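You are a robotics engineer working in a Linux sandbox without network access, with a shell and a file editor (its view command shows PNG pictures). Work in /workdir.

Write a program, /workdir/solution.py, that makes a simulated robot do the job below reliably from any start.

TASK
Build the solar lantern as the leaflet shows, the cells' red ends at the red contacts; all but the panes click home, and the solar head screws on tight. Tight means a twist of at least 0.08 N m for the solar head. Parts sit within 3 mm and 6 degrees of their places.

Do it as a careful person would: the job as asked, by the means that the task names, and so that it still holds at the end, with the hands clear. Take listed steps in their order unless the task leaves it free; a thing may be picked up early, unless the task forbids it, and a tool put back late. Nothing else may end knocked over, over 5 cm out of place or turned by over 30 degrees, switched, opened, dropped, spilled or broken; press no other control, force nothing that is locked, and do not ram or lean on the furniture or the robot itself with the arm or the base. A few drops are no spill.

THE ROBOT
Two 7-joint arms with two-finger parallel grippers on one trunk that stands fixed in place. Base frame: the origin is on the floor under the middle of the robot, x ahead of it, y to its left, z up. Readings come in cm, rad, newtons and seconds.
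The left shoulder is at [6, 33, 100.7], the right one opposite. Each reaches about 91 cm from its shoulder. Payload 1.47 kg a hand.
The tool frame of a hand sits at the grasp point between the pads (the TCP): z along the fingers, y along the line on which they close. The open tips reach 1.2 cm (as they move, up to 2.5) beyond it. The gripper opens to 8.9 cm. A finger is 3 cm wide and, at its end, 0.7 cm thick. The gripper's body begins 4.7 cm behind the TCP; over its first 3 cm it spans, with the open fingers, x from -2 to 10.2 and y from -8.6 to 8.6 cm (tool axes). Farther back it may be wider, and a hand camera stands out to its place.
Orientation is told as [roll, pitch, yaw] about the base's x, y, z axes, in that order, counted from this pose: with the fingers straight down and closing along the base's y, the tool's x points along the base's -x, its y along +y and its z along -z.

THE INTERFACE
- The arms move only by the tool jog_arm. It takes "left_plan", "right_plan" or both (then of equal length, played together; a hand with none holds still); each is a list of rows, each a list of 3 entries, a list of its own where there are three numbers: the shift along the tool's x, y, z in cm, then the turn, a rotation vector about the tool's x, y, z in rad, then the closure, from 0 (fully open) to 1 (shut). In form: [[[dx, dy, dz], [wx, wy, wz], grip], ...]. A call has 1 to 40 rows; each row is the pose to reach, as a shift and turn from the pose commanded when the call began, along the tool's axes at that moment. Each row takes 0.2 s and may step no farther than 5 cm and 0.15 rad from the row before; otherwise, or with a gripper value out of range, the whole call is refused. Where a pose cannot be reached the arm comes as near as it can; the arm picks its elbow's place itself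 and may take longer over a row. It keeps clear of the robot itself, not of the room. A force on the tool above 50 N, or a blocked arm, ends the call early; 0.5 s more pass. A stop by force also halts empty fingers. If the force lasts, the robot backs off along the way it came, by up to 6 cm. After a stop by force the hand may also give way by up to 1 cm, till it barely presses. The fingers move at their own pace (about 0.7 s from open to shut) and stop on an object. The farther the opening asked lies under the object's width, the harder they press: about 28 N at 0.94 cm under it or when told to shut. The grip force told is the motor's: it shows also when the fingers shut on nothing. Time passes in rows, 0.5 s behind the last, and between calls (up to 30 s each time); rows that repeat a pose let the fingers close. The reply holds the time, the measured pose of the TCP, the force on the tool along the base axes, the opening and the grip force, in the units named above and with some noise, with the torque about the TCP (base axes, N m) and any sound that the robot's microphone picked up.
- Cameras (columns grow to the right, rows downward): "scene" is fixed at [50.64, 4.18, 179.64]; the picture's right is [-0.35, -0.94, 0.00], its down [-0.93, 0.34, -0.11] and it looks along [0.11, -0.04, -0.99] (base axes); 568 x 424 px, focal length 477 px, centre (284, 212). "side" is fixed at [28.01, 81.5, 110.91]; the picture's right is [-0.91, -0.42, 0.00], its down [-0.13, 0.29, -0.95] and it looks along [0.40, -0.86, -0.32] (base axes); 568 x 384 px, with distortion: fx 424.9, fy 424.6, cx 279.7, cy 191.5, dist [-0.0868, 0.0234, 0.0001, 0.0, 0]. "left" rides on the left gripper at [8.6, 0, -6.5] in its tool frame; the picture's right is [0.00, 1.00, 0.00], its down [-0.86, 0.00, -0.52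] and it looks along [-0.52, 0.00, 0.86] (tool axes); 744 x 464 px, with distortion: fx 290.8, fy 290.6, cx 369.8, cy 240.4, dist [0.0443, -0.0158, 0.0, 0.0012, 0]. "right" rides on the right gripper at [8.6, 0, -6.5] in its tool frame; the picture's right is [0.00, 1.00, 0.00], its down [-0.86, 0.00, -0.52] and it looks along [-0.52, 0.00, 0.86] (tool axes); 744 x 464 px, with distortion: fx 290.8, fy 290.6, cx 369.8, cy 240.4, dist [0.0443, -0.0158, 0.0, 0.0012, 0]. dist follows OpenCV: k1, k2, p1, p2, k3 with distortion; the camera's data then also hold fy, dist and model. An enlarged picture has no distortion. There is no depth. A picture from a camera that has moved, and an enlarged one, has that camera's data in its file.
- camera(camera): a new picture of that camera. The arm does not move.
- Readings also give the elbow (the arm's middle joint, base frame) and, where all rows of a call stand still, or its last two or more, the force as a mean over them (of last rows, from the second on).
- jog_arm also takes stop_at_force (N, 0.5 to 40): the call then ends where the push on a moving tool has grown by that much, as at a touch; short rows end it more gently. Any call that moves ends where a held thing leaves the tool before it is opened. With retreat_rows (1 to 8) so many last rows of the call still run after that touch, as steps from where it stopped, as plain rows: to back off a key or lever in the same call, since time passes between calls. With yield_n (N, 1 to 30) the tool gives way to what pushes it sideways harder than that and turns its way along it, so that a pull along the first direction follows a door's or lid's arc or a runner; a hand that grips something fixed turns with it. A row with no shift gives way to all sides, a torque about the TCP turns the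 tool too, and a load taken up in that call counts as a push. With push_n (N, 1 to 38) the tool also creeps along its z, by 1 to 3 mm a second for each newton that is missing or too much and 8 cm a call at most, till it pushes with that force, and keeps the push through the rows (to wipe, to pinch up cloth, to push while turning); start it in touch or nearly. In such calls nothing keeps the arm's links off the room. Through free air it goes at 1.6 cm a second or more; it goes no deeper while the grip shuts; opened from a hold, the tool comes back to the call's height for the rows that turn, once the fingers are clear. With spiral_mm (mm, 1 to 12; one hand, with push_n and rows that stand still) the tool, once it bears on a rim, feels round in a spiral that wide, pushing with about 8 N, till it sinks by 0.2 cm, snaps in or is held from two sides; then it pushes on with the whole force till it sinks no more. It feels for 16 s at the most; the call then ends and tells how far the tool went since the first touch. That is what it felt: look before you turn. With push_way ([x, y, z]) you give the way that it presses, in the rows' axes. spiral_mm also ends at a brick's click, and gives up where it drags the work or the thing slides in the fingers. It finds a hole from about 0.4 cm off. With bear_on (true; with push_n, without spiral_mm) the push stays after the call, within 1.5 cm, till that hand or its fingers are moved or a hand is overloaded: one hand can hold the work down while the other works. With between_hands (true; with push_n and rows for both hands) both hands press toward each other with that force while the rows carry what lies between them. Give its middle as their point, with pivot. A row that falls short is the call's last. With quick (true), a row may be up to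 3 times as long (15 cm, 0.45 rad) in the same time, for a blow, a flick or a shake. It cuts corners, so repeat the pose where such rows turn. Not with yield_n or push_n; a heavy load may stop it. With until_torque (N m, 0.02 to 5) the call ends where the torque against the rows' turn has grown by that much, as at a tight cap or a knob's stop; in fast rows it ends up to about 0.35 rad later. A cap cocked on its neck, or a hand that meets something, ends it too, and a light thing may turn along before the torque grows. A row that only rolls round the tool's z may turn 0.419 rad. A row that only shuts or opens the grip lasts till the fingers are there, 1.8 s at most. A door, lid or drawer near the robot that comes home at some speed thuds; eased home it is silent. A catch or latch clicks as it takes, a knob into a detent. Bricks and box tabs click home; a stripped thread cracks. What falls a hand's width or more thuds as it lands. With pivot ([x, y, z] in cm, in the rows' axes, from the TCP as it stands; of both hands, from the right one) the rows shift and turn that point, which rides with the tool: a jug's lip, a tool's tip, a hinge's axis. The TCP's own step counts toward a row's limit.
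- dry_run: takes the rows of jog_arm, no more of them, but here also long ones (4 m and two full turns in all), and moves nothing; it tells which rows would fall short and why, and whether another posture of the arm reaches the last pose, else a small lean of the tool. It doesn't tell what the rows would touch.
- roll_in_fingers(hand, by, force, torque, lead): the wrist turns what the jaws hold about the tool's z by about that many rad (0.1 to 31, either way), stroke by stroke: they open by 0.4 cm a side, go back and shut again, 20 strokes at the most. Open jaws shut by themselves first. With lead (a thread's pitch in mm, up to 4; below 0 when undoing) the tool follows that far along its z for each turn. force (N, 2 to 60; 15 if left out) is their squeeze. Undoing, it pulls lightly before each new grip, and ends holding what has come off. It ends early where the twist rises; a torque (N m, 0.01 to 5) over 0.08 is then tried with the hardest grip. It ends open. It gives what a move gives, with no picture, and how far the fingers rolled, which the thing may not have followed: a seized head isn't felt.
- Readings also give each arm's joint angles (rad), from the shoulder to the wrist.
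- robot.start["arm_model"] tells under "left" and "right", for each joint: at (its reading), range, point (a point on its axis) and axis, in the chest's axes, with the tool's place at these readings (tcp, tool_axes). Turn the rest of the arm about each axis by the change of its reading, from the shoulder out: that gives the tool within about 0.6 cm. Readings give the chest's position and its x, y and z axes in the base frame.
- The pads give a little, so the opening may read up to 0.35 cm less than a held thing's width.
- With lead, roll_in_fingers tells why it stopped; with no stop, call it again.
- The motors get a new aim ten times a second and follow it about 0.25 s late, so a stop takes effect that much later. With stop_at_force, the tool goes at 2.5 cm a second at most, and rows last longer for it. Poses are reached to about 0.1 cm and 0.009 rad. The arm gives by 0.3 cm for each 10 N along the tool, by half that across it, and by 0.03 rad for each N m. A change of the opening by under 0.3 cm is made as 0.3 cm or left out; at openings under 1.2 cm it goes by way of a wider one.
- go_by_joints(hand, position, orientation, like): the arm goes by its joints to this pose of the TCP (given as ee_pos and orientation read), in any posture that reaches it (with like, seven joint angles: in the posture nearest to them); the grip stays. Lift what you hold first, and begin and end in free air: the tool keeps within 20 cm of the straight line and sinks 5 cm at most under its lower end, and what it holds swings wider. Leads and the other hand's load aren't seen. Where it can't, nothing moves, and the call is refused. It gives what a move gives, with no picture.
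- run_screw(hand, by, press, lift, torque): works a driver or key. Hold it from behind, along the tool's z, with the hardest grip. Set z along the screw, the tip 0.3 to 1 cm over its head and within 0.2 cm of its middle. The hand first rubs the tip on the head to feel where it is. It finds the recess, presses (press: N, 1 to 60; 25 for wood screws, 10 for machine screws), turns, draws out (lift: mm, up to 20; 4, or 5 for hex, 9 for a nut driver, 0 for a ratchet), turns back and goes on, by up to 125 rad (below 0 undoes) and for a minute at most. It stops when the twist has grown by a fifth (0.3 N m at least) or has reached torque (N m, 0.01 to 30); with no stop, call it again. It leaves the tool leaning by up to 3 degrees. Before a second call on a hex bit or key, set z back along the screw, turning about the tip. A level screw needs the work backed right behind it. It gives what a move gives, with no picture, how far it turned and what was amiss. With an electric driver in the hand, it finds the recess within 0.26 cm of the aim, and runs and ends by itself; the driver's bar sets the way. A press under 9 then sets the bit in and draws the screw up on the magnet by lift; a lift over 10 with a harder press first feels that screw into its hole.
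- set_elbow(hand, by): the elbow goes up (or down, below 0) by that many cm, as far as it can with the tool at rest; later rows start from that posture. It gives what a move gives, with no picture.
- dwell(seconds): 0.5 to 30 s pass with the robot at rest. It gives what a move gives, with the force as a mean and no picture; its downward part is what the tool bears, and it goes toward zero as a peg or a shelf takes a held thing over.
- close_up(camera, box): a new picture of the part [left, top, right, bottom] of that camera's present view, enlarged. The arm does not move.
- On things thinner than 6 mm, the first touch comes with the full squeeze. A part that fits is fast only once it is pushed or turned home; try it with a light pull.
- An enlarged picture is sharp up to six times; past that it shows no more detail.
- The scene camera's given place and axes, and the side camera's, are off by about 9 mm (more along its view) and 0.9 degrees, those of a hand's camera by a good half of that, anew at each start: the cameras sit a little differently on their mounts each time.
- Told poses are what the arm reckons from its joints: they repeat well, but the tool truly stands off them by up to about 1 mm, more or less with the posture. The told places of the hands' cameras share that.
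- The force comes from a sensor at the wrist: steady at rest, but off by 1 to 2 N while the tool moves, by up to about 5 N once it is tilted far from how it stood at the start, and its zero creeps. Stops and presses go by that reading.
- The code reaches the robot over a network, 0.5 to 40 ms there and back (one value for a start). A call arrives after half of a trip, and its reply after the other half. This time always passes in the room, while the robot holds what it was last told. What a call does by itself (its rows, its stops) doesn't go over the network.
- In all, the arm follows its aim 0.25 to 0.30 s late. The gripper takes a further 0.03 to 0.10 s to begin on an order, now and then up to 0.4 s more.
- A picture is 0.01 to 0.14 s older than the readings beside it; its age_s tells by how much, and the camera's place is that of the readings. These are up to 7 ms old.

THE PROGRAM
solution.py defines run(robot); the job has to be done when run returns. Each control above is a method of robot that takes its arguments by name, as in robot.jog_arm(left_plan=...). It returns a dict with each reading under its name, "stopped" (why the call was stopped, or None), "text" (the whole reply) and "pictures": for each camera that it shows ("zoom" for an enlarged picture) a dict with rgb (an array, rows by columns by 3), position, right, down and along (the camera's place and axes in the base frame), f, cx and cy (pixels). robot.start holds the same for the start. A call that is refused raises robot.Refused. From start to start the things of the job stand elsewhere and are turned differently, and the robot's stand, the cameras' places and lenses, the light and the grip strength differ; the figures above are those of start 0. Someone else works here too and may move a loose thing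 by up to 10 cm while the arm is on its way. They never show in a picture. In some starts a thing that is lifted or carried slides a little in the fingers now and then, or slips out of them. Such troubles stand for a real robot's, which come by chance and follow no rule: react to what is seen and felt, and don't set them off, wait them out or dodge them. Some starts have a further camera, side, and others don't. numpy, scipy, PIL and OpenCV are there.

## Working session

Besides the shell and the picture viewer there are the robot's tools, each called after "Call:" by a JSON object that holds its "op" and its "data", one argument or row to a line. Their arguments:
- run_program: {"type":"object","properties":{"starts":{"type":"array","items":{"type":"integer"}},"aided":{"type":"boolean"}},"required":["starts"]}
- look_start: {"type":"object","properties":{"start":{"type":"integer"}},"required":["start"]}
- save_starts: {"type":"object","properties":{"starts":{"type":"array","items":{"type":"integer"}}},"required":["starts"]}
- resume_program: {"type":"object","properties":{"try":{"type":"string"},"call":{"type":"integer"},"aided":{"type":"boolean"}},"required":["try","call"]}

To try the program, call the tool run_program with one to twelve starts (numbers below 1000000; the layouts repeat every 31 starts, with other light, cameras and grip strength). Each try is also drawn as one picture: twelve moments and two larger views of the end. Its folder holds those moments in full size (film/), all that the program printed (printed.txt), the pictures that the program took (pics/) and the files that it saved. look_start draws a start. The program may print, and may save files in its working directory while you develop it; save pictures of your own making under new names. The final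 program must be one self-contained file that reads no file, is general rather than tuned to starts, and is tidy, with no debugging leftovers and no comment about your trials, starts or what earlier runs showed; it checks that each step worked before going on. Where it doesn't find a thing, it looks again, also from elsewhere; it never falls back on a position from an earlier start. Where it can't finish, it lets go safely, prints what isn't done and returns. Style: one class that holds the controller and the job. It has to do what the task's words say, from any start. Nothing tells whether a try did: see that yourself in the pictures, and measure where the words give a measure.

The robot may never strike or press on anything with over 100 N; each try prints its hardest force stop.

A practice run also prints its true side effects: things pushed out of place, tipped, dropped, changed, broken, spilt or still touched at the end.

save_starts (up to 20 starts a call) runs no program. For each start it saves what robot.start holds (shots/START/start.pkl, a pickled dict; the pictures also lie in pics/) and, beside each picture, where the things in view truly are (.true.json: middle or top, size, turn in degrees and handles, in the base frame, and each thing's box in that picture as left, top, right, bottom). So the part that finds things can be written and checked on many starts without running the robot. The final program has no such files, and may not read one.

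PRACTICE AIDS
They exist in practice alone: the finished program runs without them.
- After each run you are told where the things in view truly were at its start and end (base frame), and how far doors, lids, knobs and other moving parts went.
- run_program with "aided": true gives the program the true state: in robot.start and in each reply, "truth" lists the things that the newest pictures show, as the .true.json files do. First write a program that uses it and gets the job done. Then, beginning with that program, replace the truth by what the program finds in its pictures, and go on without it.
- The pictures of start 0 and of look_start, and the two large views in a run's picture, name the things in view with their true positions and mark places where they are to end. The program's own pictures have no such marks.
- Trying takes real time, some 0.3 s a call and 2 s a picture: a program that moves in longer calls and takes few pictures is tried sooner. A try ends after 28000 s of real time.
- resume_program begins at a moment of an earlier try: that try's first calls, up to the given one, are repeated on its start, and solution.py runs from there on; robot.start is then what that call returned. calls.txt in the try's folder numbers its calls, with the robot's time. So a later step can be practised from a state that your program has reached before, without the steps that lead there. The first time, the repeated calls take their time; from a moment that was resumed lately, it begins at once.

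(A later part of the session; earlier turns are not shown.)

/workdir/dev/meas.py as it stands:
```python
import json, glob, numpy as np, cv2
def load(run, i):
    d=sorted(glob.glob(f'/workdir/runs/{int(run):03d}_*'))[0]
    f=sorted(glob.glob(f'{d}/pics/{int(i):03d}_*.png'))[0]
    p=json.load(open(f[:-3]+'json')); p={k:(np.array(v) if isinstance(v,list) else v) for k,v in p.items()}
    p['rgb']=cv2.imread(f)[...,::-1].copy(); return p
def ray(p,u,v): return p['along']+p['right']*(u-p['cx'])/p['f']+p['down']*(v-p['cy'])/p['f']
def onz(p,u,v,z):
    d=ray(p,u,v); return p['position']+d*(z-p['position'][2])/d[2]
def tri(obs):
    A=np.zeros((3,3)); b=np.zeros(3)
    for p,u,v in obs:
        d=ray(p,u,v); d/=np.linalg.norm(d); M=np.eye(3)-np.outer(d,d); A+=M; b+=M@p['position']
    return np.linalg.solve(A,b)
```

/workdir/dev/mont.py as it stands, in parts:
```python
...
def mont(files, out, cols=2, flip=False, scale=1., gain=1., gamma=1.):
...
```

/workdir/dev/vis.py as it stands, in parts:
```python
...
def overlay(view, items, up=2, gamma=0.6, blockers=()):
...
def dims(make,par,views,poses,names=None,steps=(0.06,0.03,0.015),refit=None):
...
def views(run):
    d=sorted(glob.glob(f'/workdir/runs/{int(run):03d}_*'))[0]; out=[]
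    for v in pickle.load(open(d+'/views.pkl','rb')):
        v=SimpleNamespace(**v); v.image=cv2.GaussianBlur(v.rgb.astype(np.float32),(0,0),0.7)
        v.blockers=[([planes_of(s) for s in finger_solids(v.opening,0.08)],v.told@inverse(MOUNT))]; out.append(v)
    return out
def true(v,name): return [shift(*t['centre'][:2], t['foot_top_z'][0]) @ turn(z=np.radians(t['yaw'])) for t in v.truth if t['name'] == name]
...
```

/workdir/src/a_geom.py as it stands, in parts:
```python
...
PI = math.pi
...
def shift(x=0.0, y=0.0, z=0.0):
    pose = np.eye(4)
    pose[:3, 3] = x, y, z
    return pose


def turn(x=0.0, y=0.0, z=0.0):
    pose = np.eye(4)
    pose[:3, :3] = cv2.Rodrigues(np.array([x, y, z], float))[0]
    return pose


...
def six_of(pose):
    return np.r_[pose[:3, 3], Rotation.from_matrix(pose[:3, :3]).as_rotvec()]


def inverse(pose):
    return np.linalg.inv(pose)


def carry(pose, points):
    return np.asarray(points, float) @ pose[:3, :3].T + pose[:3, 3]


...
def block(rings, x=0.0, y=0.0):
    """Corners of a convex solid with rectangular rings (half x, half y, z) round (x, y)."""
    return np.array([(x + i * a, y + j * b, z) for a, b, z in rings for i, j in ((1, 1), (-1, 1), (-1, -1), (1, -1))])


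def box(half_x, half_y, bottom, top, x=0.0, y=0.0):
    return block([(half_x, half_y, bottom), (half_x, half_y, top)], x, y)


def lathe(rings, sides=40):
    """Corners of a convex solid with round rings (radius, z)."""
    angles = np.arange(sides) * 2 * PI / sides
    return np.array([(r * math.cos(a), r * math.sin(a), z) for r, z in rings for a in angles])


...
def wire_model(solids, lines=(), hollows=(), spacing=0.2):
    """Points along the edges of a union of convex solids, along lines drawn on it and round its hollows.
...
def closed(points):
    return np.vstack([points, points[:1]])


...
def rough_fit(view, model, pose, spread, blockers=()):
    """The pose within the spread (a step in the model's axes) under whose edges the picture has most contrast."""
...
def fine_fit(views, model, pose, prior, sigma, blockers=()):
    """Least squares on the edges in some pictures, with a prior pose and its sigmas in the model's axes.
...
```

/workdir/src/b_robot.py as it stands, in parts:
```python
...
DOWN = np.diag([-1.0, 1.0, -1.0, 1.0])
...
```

View /workdir/view/m1.png

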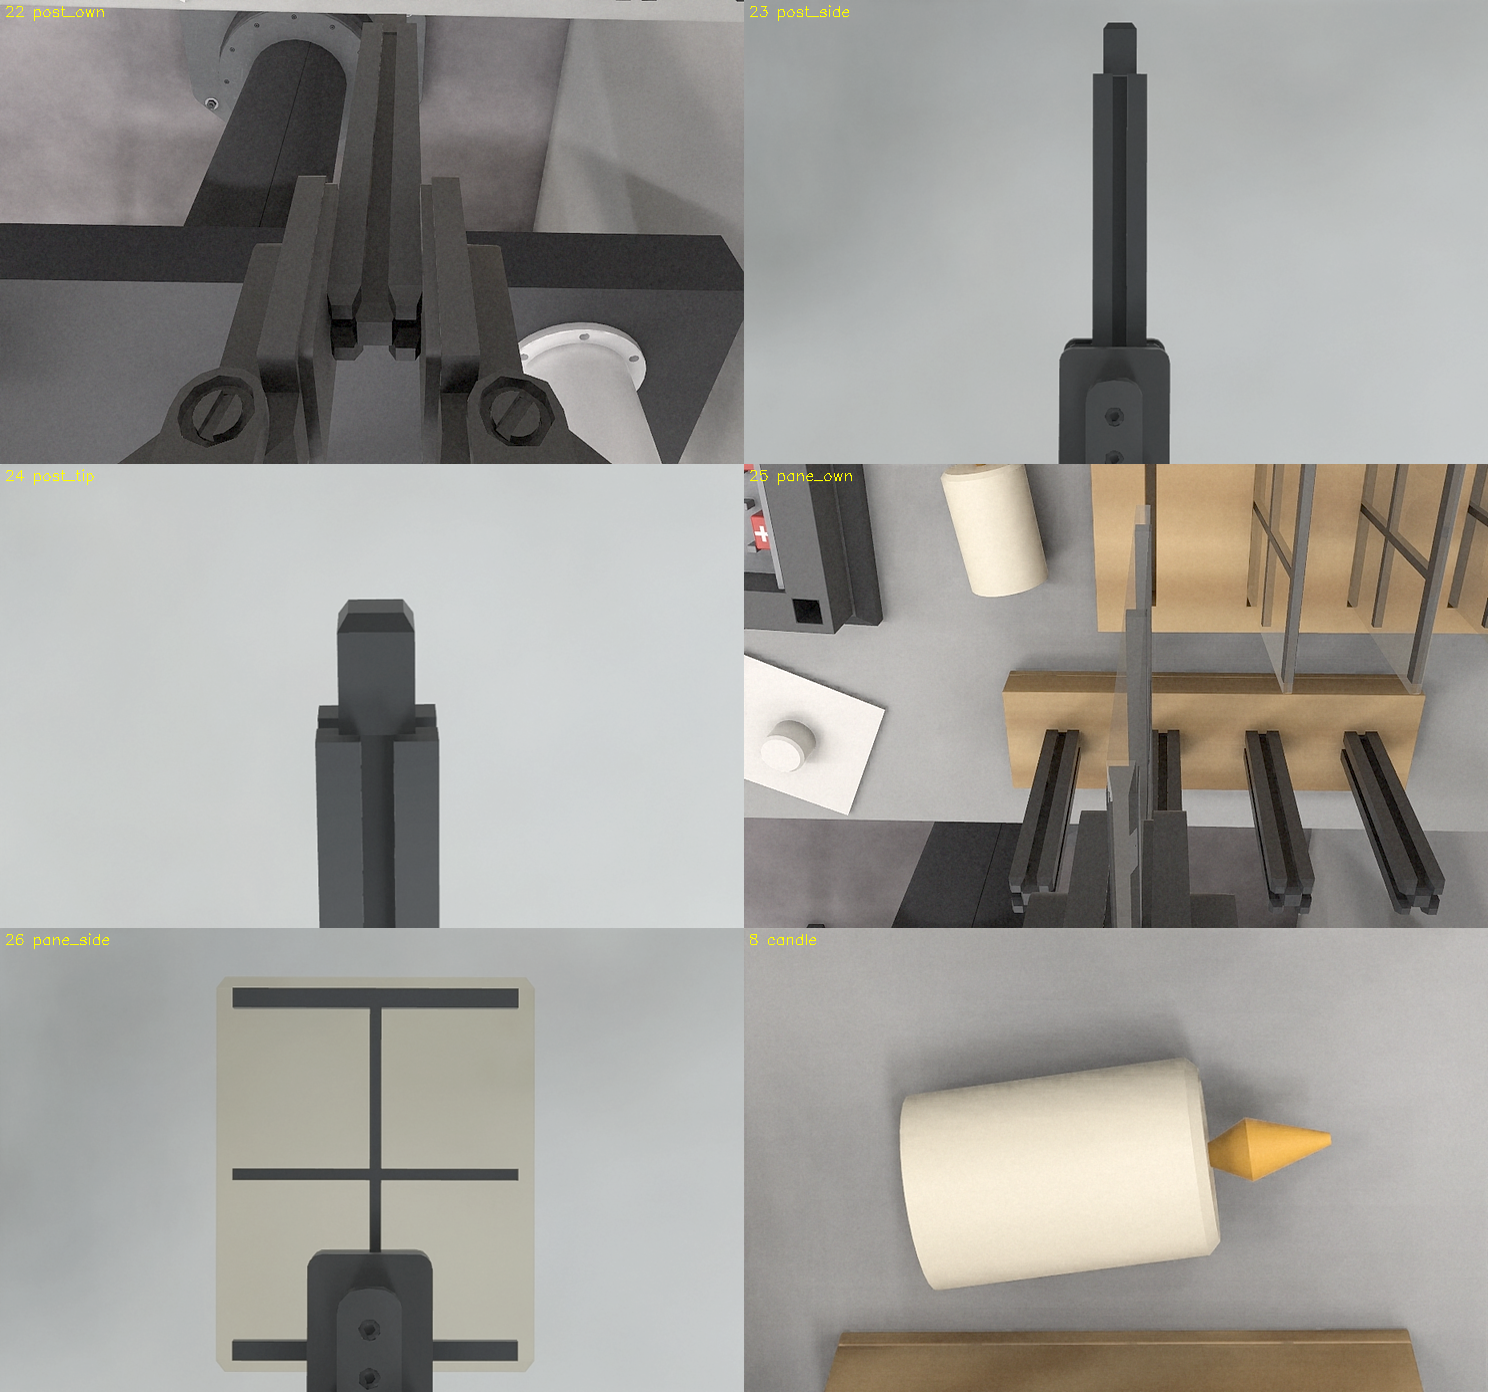

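View /workdir/view/m2.png

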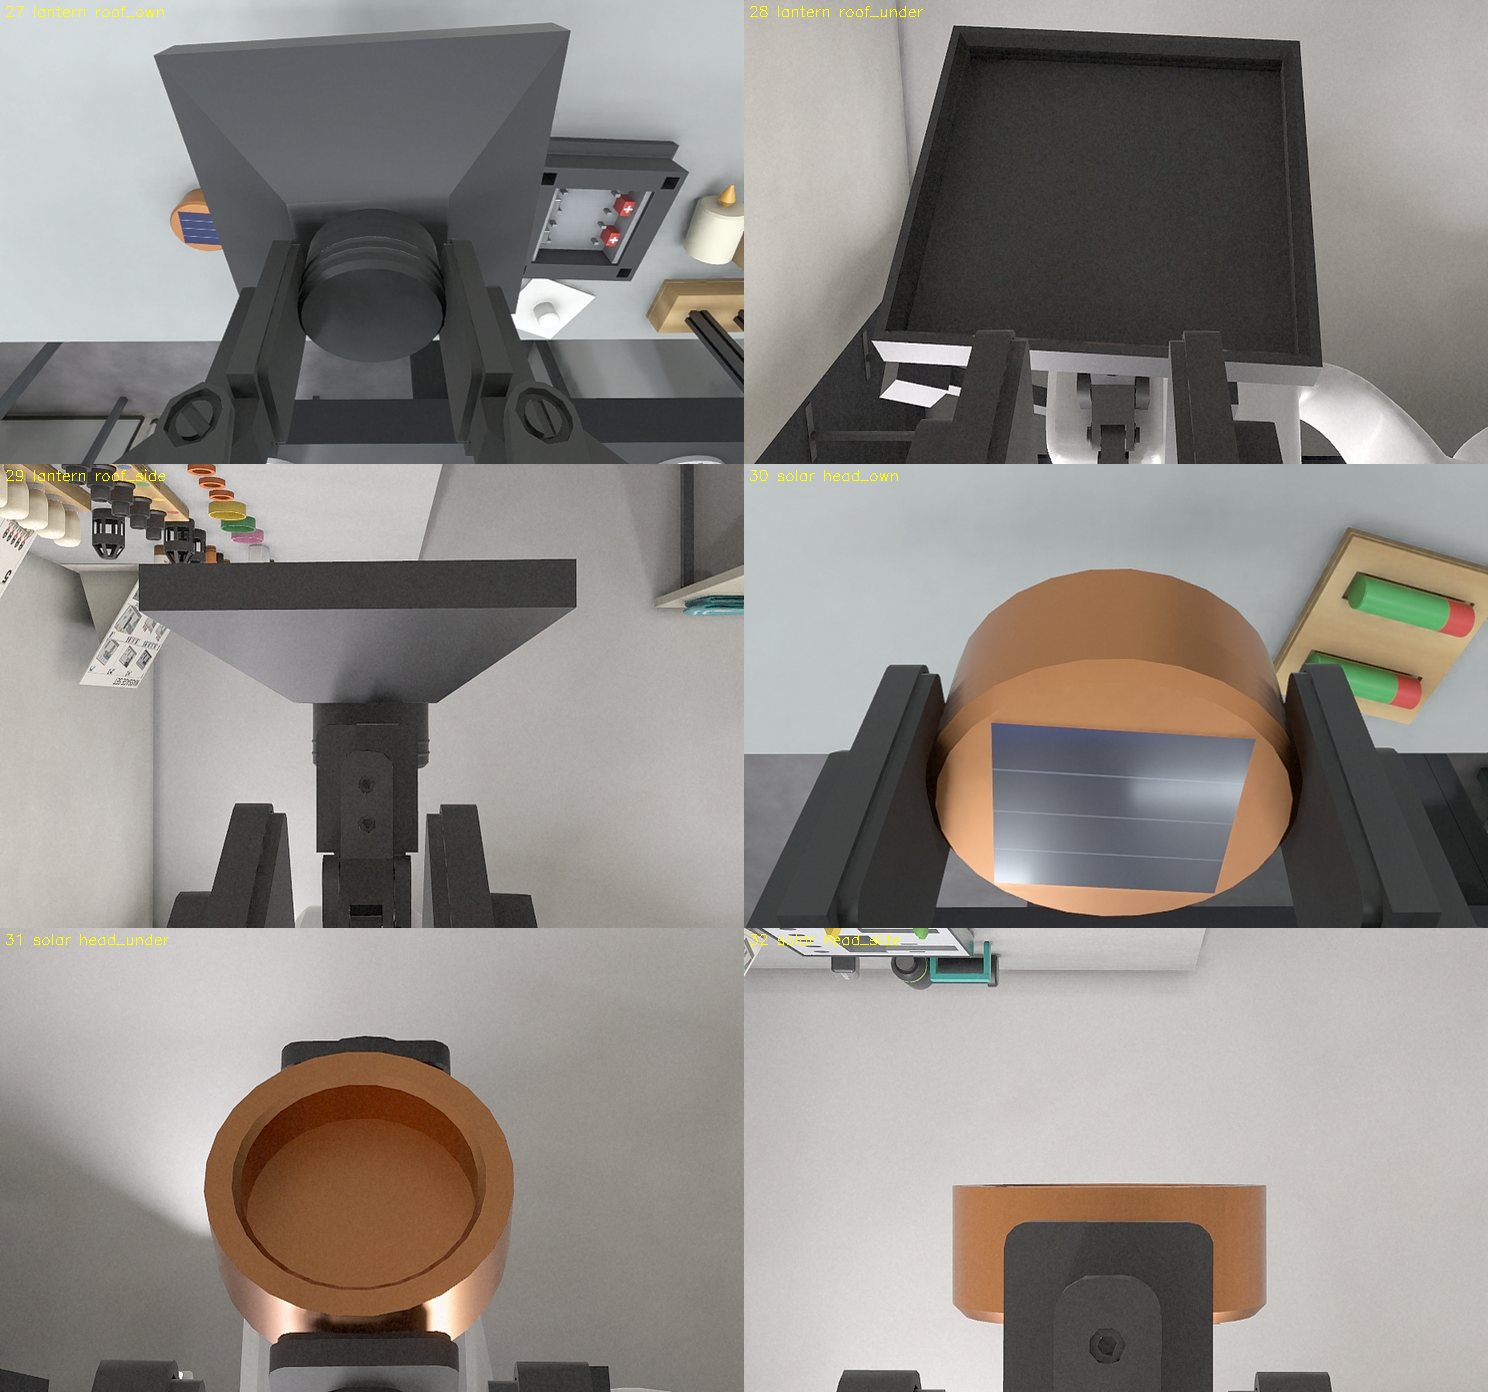

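View /workdir/view/m3.png

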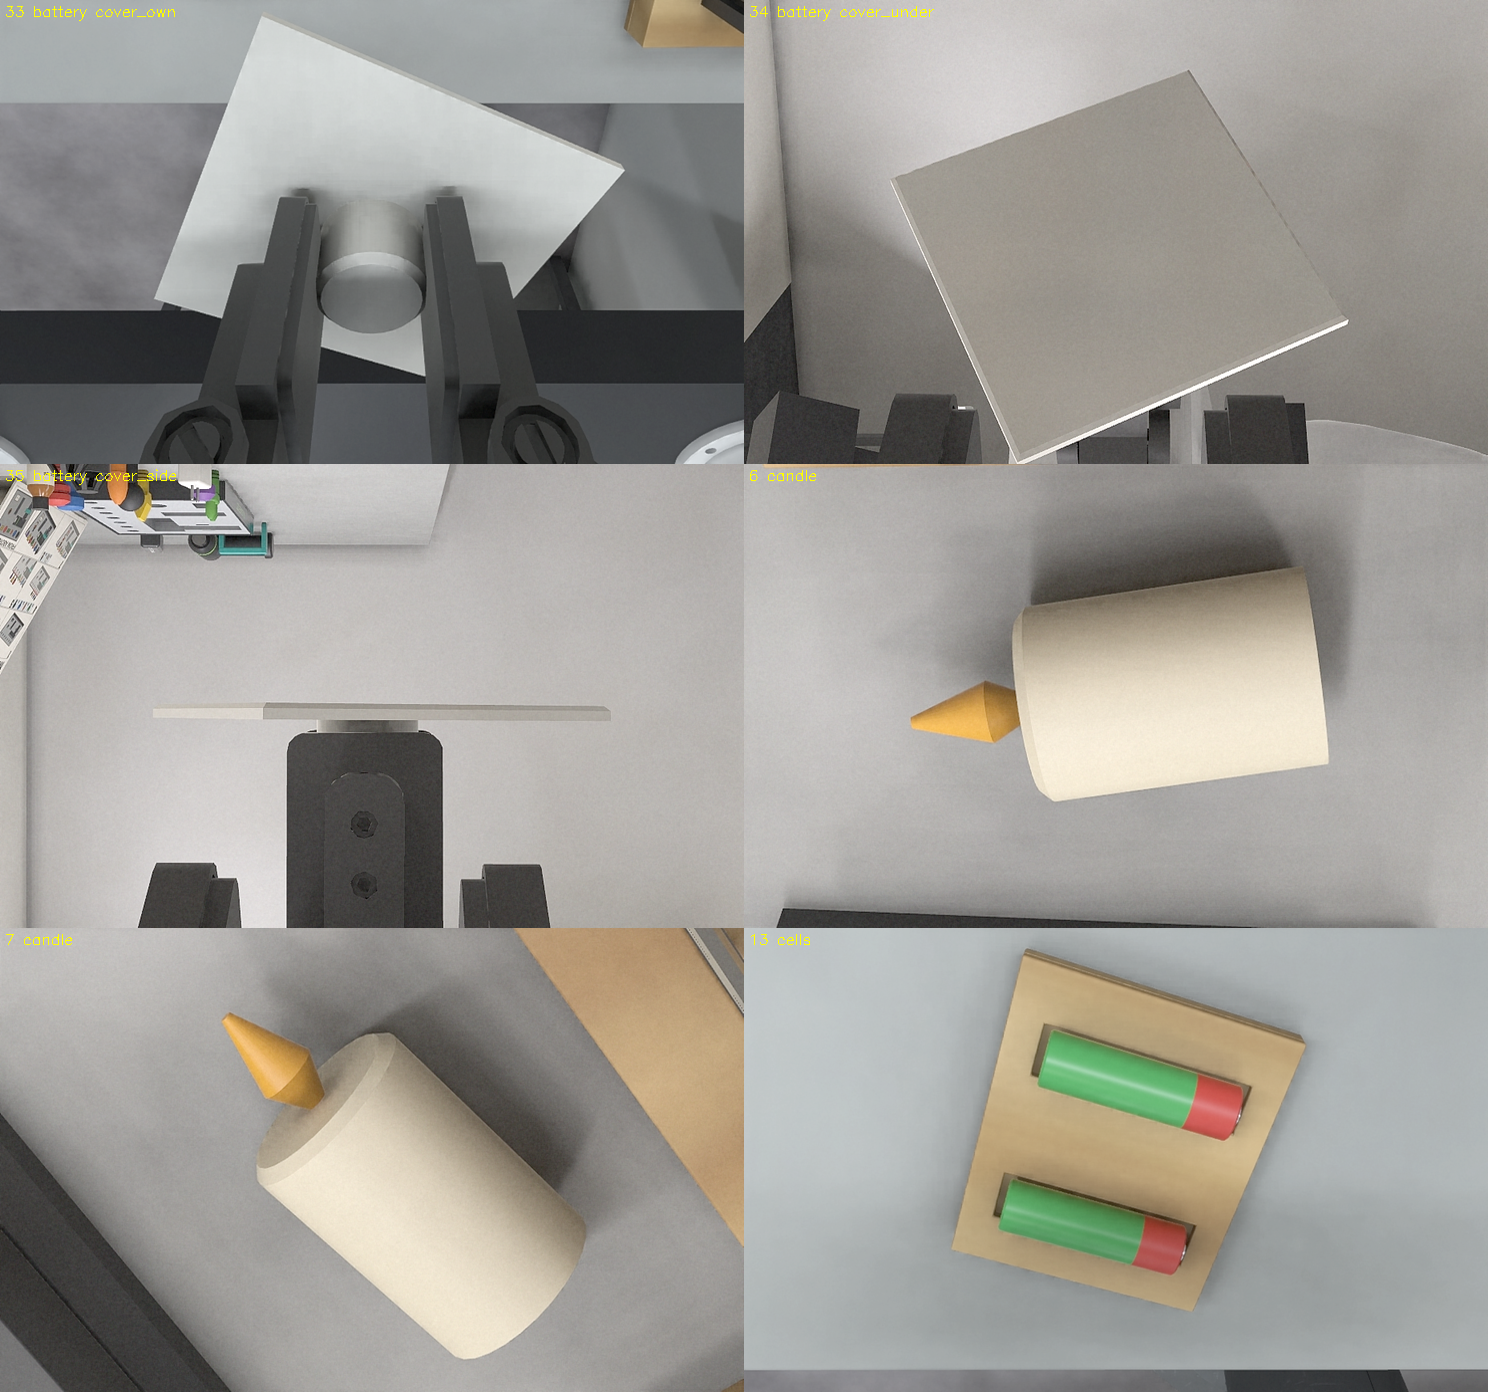

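```bash
cd /workdir/dev; cat > mparts.py <<'E'
from vis import *
V=views(7)
def fitall(M,idx,T0s,spread=[.5,.5,.4,.03,.03,.06],sig=[1,1,1,.1,.1,.1]):
    P=[]
    for i,T0 in zip(idx,T0s):
        T=rough_fit(V[i],M,T0,spread,V[i].blockers); T,s=fine_fit([V[i]],M,T,T0,sig); P.append(T); print(i,V[i].tag,six_of(inverse(T0)@T),round(s,2))
    return P
def save(M,idx,P,up=1,cols=2):
    ims=[overlay(V[i],[(M,T)],up=2) for i,T in zip(idx,P)]
    mont.mont(ims,'/workdir/view/m.png',cols,scale=up)
def held(i,hand,name,k,G):
    return V[i].tools[hand]@inverse(G)@true(V[0],name)[k]
def down(x, y, z, yaw=PI): return shift(x, y, z) @ turn(z=yaw) @ DOWN
E
cat > m1.py <<'E'
from mparts import *
def cover(h,t,c,r,H,rc,zc): return wire_model([block([(h-c,h-c,0),(h,h,c),(h,h,t)]),lathe([(r,t),(r,zc),(rc,H)])])
par=dict(h=3.75,t=.3,c=.1,r=1.1,H=1.9,rc=.9,zc=1.65)
M=cover(**par); T=true(V[0],'battery cover')[0]; G=down(*T[:2,3],76.95)
idx=[9,10,11,33,34,35]; P=fitall(M,idx,[T]*3+[held(i,'left','battery cover',0,G) for i in (33,34,35)])
dims(cover,par,[V[i] for i in idx],P,[n for n in par if n not in ('H',)],steps=(.04,.02,.01),refit=[1,1,1,.1,.1,.1])
for T_ in P[:3]: print(six_of(inverse(T)@T_))
def roof(h,s,t,zt,r,H,wall,deep): return wire_model([block([(h,h,0),(h,h,s),(t,t,zt)]),lathe([(r,zt),(r,H)])])
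par=dict(h=6,s=1.2,t=2.3,zt=4.0,r=2.0,H=6,wall=.5,deep=.8)
M=roof(**par); T=true(V[0],'lantern roof')[0]; G=down(*T[:2,3],80.7)
idx=[18,19,20,21,27,29]; P=fitall(M,idx,[T]*4+[held(i,'left','lantern roof',0,G) for i in (27,29)])
dims(roof,par,[V[i] for i in idx],P,['s','t','zt','r','H'],steps=(.08,.04,.02,.01),refit=[1,1,1,.1,.1,.1])
for T_ in P[:4]: print(six_of(inverse(T)@T_))
save(roof(**par),idx,P)
E
python3 m1.py
```

```text
9 cover [-0.003  0.03   0.046 -0.004  0.002  0.001] 0.65
10 cover [ 0.054 -0.006  0.007 -0.005 -0.006  0.003] 0.8
11 cover [ 0.049  0.046  0.003  0.004 -0.008  0.001] 0.81
33 battery cover_own [ 0.016 -0.071 -0.013  0.008 -0.013 -0.009] 0.78
34 battery cover_under [-0.191 -0.194 -0.05   0.012 -0.005 -0.007] 0.96
35 battery cover_side [-0.694  0.156  0.142  0.009 -0.006  0.032] 0.72
{'h': 3.75, 't': 0.3, 'c': 0.1, 'r': 1.1, 'H': 1.9, 'rc': 0.94, 'zc': 1.69}
{'h': 3.75, 't': 0.3, 'c': 0.1, 'r': 1.1, 'H': 1.9, 'rc': 0.94, 'zc': 1.73}
{'h': 3.75, 't': 0.3, 'c': 0.1, 'r': 1.1, 'H': 1.9, 'rc': 0.95, 'zc': 1.74}
[ 0.005  0.032  0.016  0.001 -0.002  0.001]
[ 0.05  -0.001 -0.032  0.003  0.     0.002]
[ 0.053  0.044 -0.022 -0.     0.001  0.001]
18 roof [ 0.038 -0.023  0.001  0.002  0.015 -0.01 ] 0.72
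19 roof [ 0.013 -0.065 -0.108 -0.021  0.014 -0.008] 0.78
20 roof [-0.008 -0.085  0.013 -0.003 -0.02  -0.01 ] 0.74
21 roof [ 0.055 -0.022 -0.088 -0.016 -0.019 -0.007] 0.68
27 lantern roof_own [ 0.008  0.02  -0.099  0.019 -0.006 -0.014] 0.54
29 lantern roof_side [-0.543 -0.014 -0.265  0.007  0.069  0.007] 0.66
{'h': 6, 's': 1.2, 't': 2.3, 'zt': 4.0, 'r': 2.0, 'H': 5.92, 'wall': 0.5, 'deep': 0.8}
{'h': 6, 's': 1.24, 't': 2.3, 'zt': 3.96, 'r': 2.0, 'H': 5.88, 'wall': 0.5, 'deep': 0.8}
{'h': 6, 's': 1.26, 't': 2.28, 'zt': 3.92, 'r': 2.0, 'H': 5.86, 'wall': 0.5, 'deep': 0.8}
{'h': 6, 's': 1.27, 't': 2.29, 'zt': 3.9, 'r': 2.0, 'H': 5.86, 'wall': 0.5, 'deep': 0.8}
[ 0.04  -0.024 -0.031  0.001  0.006 -0.009]
[ 0.035 -0.024 -0.059 -0.007  0.004 -0.008]
[-0.012 -0.086 -0.006 -0.002 -0.01  -0.009]
[ 0.036  0.001 -0.069 -0.005 -0.01  -0.008]
```

View /workdir/view/m.png

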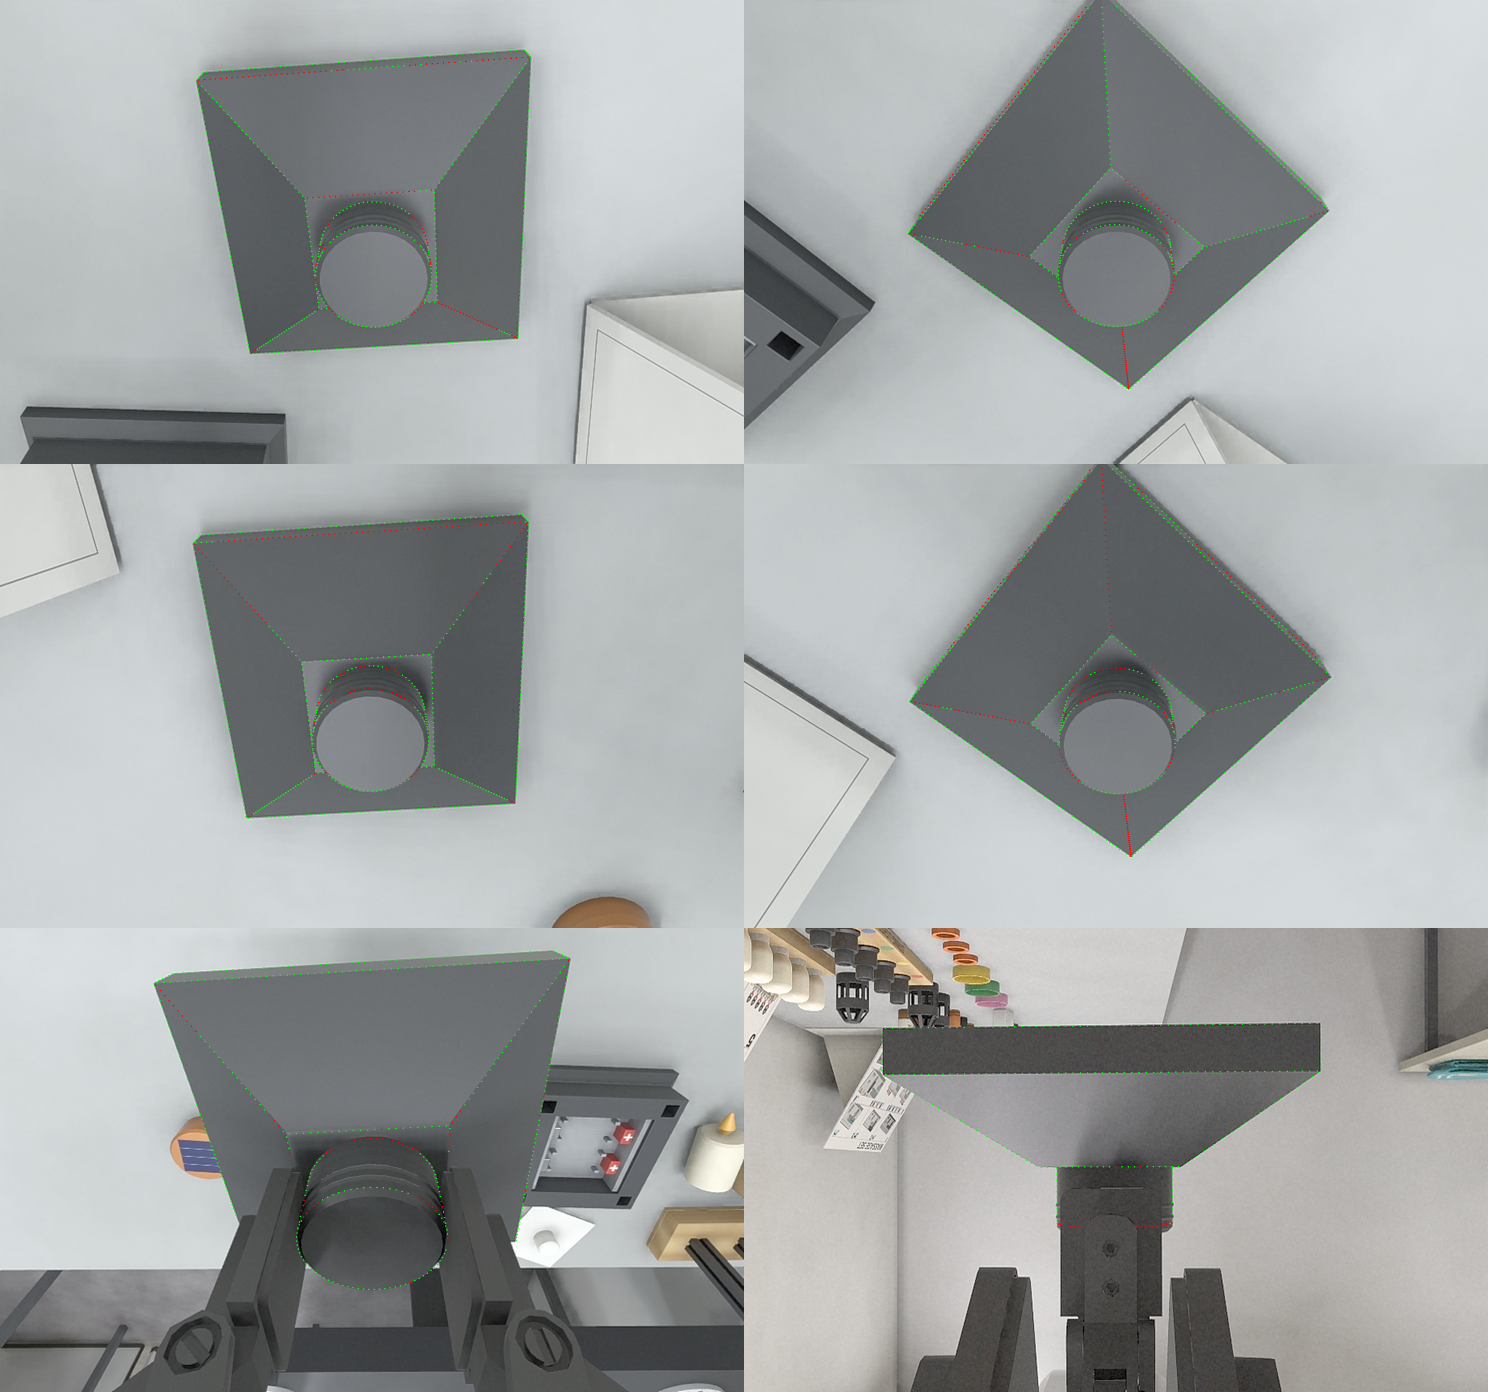

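```bash
cd /workdir/dev; cat > m2.py <<'E'
from mparts import *
def roof(h,s,t,zt,r,H,rc,zc): return wire_model([block([(h,h,0),(h,h,s),(t,t,zt)]),lathe([(r,zt),(r,zc),(rc,H)])])
par=dict(h=6,s=1.2,t=2.3,zt=3.9,r=2.0,H=6,rc=1.85,zc=5.85)
M=roof(**par); T=true(V[0],'lantern roof')[0]; G=down(*T[:2,3],80.7)
idx=[18,19,20,21,27,29]; P=fitall(M,idx,[T]*4+[held(i,'left','lantern roof',0,G) for i in (27,29)])
dims(roof,par,[V[i] for i in idx],P,['s','t','zt','r','rc','zc'],steps=(.06,.03,.015),refit=[1,1,1,.1,.1,.1])
for T_ in P[:4]: print(six_of(inverse(T)@T_))
def head(r,zc,rc,H,p,rb,rb2,cb,deep):
    sq=closed(box(p,p,H,H)[:4]+[0,0,.001])
    return wire_model([lathe([(r,0),(r,zc),(rc,H)])],lines=[sq])
par=dict(r=2.7,zc=2.0,rc=2.5,H=2.2,p=1.7,rb=0,rb2=0,cb=0,deep=0)
M=head(**par); T=true(V[0],'solar head')[0]; G=down(*T[:2,3],76.6)
idx=[15,16,17,30,32]; P=fitall(M,idx,[T]*3+[held(i,'left','solar head',0,G) for i in (30,32)])
dims(head,par,[V[i] for i in idx],P,['zc','rc','p','H'],steps=(.06,.03,.015),refit=[1,1,1,.1,.1,.1])
for T_ in P[:3]: print(six_of(inverse(T)@T_))
ims=[overlay(V[i],[(head(**par),T)],up=2) for i,T in zip(idx[2:4],P[2:4])]
def candle(r,zc,rc,H,f0,f1,zf,f2,top): return wire_model([lathe([(r,0),(r,zc),(rc,H)]),lathe([(f0,H),(f1,zf),(f2,top)])])
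par=dict(r=1.7,zc=4.8,rc=1.5,H=5.0,f0=.22,f1=.55,zf=5.7,f2=.1,top=7.1)
M=candle(**par); t=[x for x in V[0].truth if x['name']=='electric candle'][0]
T=shift(*t['centre'])@turn(z=np.radians(t['yaw']))@turn(y=PI/2)@shift(z=-3.55)
idx=[6,7,8]; P=fitall(M,idx,[T]*3,[.1,.5,.5,.06,.01,0],[.02,1,1,.1,.005,.1])
dims(candle,par,[V[i] for i in idx],P,['zc','rc','H','f0','f1','zf','f2','top'],steps=(.06,.03,.015),refit=[.02,1,1,.1,.005,.1])
for T_ in P[:3]: print(six_of(inverse(T)@T_))
ims+=[overlay(V[i],[(candle(**par),T)],up=2) for i,T in zip(idx[1:],P[1:])]
X=turn(y=PI/2)
def cell(r,a,b,red,c,nub):
    ring=closed(lathe([(r+.002,red)]))
    return wire_model([carry(X,lathe([(r-c,a),(r,a+c),(r,b-c),(r-c,b)],24))],lines=[carry(X,ring)])
par=dict(r=.7,a=-2.5,b=2.4,red=1.3,c=.06,nub=.25)
M=cell(**par); Ts=[shift(*t['centre'])@turn(z=np.radians(t['yaw'])) for t in V[0].truth if t['name']=='rechargeable cell']
idx=[12,13,14]*2; P=fitall(M,idx,[Ts[0]]*3+[Ts[1]]*3,[.3,.3,.05,0,0,.06],[1,1,.02,.01,.01,.1])
dims(cell,par,[V[i] for i in idx],P,['r','b','red','c'],steps=(.06,.03,.015),refit=[1,1,.02,.01,.01,.1])
for k,T_ in enumerate(P): print(six_of(inverse(Ts[k//3])@T_))
ims+=[overlay(V[i],[(cell(**par),P[k]),(cell(**par),P[k+3])],up=2) for k,i in enumerate(idx[:2])]
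mont.mont(ims,'/workdir/view/m.png',2)
E
python3 m2.py
```

```text
18 roof [ 0.046 -0.024  0.033  0.002  0.008 -0.009] 0.79
19 roof [ 0.036 -0.026  0.001 -0.008  0.006 -0.008] 0.77
20 roof [-0.021 -0.085  0.062 -0.003 -0.01  -0.009] 0.79
21 roof [ 0.036  0.001 -0.007 -0.007 -0.01  -0.008] 0.71
27 lantern roof_own [ 0.007 -0.    -0.07   0.004 -0.005 -0.013] 0.78
29 lantern roof_side [-0.502 -0.004 -0.112  0.008  0.043  0.009] 0.6
{'h': 6, 's': 1.2, 't': 2.3, 'zt': 3.84, 'r': 2.0, 'H': 6, 'rc': 1.85, 'zc': 5.85}
{'h': 6, 's': 1.23, 't': 2.3, 'zt': 3.81, 'r': 2.0, 'H': 6, 'rc': 1.85, 'zc': 5.82}
{'h': 6, 's': 1.245, 't': 2.3, 'zt': 3.795, 'r': 1.985, 'H': 6, 'rc': 1.85, 'zc': 5.82}
[ 0.046 -0.024  0.013  0.001  0.004 -0.009]
[ 0.042 -0.019 -0.008 -0.004  0.002 -0.008]
[-0.019 -0.085  0.044 -0.002 -0.005 -0.009]
[ 0.031  0.008 -0.018 -0.003 -0.005 -0.008]
15 head [-0.033  0.002 -0.029 -0.001 -0.     0.   ] 0.99
16 head [-0.037 -0.015 -0.051 -0.    -0.001  0.   ] 0.96
17 head [-0.022 -0.055 -0.05  -0.    -0.002 -0.   ] 0.99
30 solar head_own [-0.139  0.007 -0.077  0.003  0.006 -0.003] 0.92
32 solar head_side [-0.184  0.138  0.138 -0.003  0.005  0.018] 0.8
{'r': 2.7, 'zc': 2.0, 'rc': 2.5, 'H': 2.2, 'p': 1.7, 'rb': 0, 'rb2': 0, 'cb': 0, 'deep': 0}
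{'r': 2.7, 'zc': 2.0, 'rc': 2.5, 'H': 2.2, 'p': 1.7, 'rb': 0, 'rb2': 0, 'cb': 0, 'deep': 0}
{'r': 2.7, 'zc': 1.985, 'rc': 2.5, 'H': 2.2, 'p': 1.7, 'rb': 0, 'rb2': 0, 'cb': 0, 'deep': 0}
[-0.033  0.002 -0.022 -0.001 -0.001 -0.   ]
[-0.037 -0.015 -0.044 -0.    -0.001  0.   ]
[-0.023 -0.055 -0.044  0.    -0.002 -0.   ]
6 candle [-0.014 -0.041  0.096  0.003 -0.004  0.001] 0.96
7 candle [-0.006 -0.075  0.04   0.004 -0.     0.086] 0.93
8 candle [-0.012 -0.106  0.092  0.003 -0.001 -0.018] 0.93
{'r': 1.7, 'zc': 4.8, 'rc': 1.5, 'H': 5.0, 'f0': 0.16, 'f1': 0.55, 'zf': 5.7, 'f2': 0.1, 'top': 7.1}
{'r': 1.7, 'zc': 4.8, 'rc': 1.5, 'H': 5.0, 'f0': 0.19, 'f1': 0.55, 'zf': 5.7, 'f2': 0.1, 'top': 7.1}
{'r': 1.7, 'zc': 4.8, 'rc': 1.5, 'H': 5.0, 'f0': 0.19, 'f1': 0.55, 'zf': 5.7, 'f2': 0.1, 'top': 7.1}
[-0.035 -0.048  0.092  0.005 -0.007  0.003]
[-0.029 -0.085  0.042  0.003  0.001  0.053]
[-0.029 -0.098  0.093  0.003 -0.002 -0.04 ]
12 cells [-0.082  0.015  0.    -0.002 -0.002 -0.007] 0.42
13 cells [-0.044  0.042  0.005 -0.004 -0.002 -0.005] 0.44
14 cells [-0.014  0.033  0.004 -0.003  0.002 -0.007] 0.47
12 cells [-0.038  0.009  0.006  0.004 -0.001 -0.005] 0.5
13 cells [ 0.004  0.031  0.003  0.003 -0.003 -0.005] 0.44
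14 cells [ 0.035  0.038  0.002  0.004  0.002 -0.006] 0.48
{'r': 0.7, 'a': -2.5, 'b': 2.4, 'red': 1.18, 'c': 0.06, 'nub': 0.25}
{'r': 0.7, 'a': -2.5, 'b': 2.4, 'red': 1.18, 'c': 0.03, 'nub': 0.25}
{'r': 0.7, 'a': -2.5, 'b': 2.385, 'red': 1.195, 'c': 0.03, 'nub': 0.25}
[-0.086  0.015 -0.004 -0.008 -0.004 -0.007]
[-0.045  0.053  0.02  -0.018 -0.004 -0.006]
[ 0.001  0.032  0.006 -0.013 -0.002 -0.005]
[-0.049  0.008  0.016  0.012 -0.001 -0.004]
[ 0.004  0.035  0.011  0.009 -0.004 -0.004]
[ 0.048  0.038  0.     0.011 -0.001 -0.005]
```

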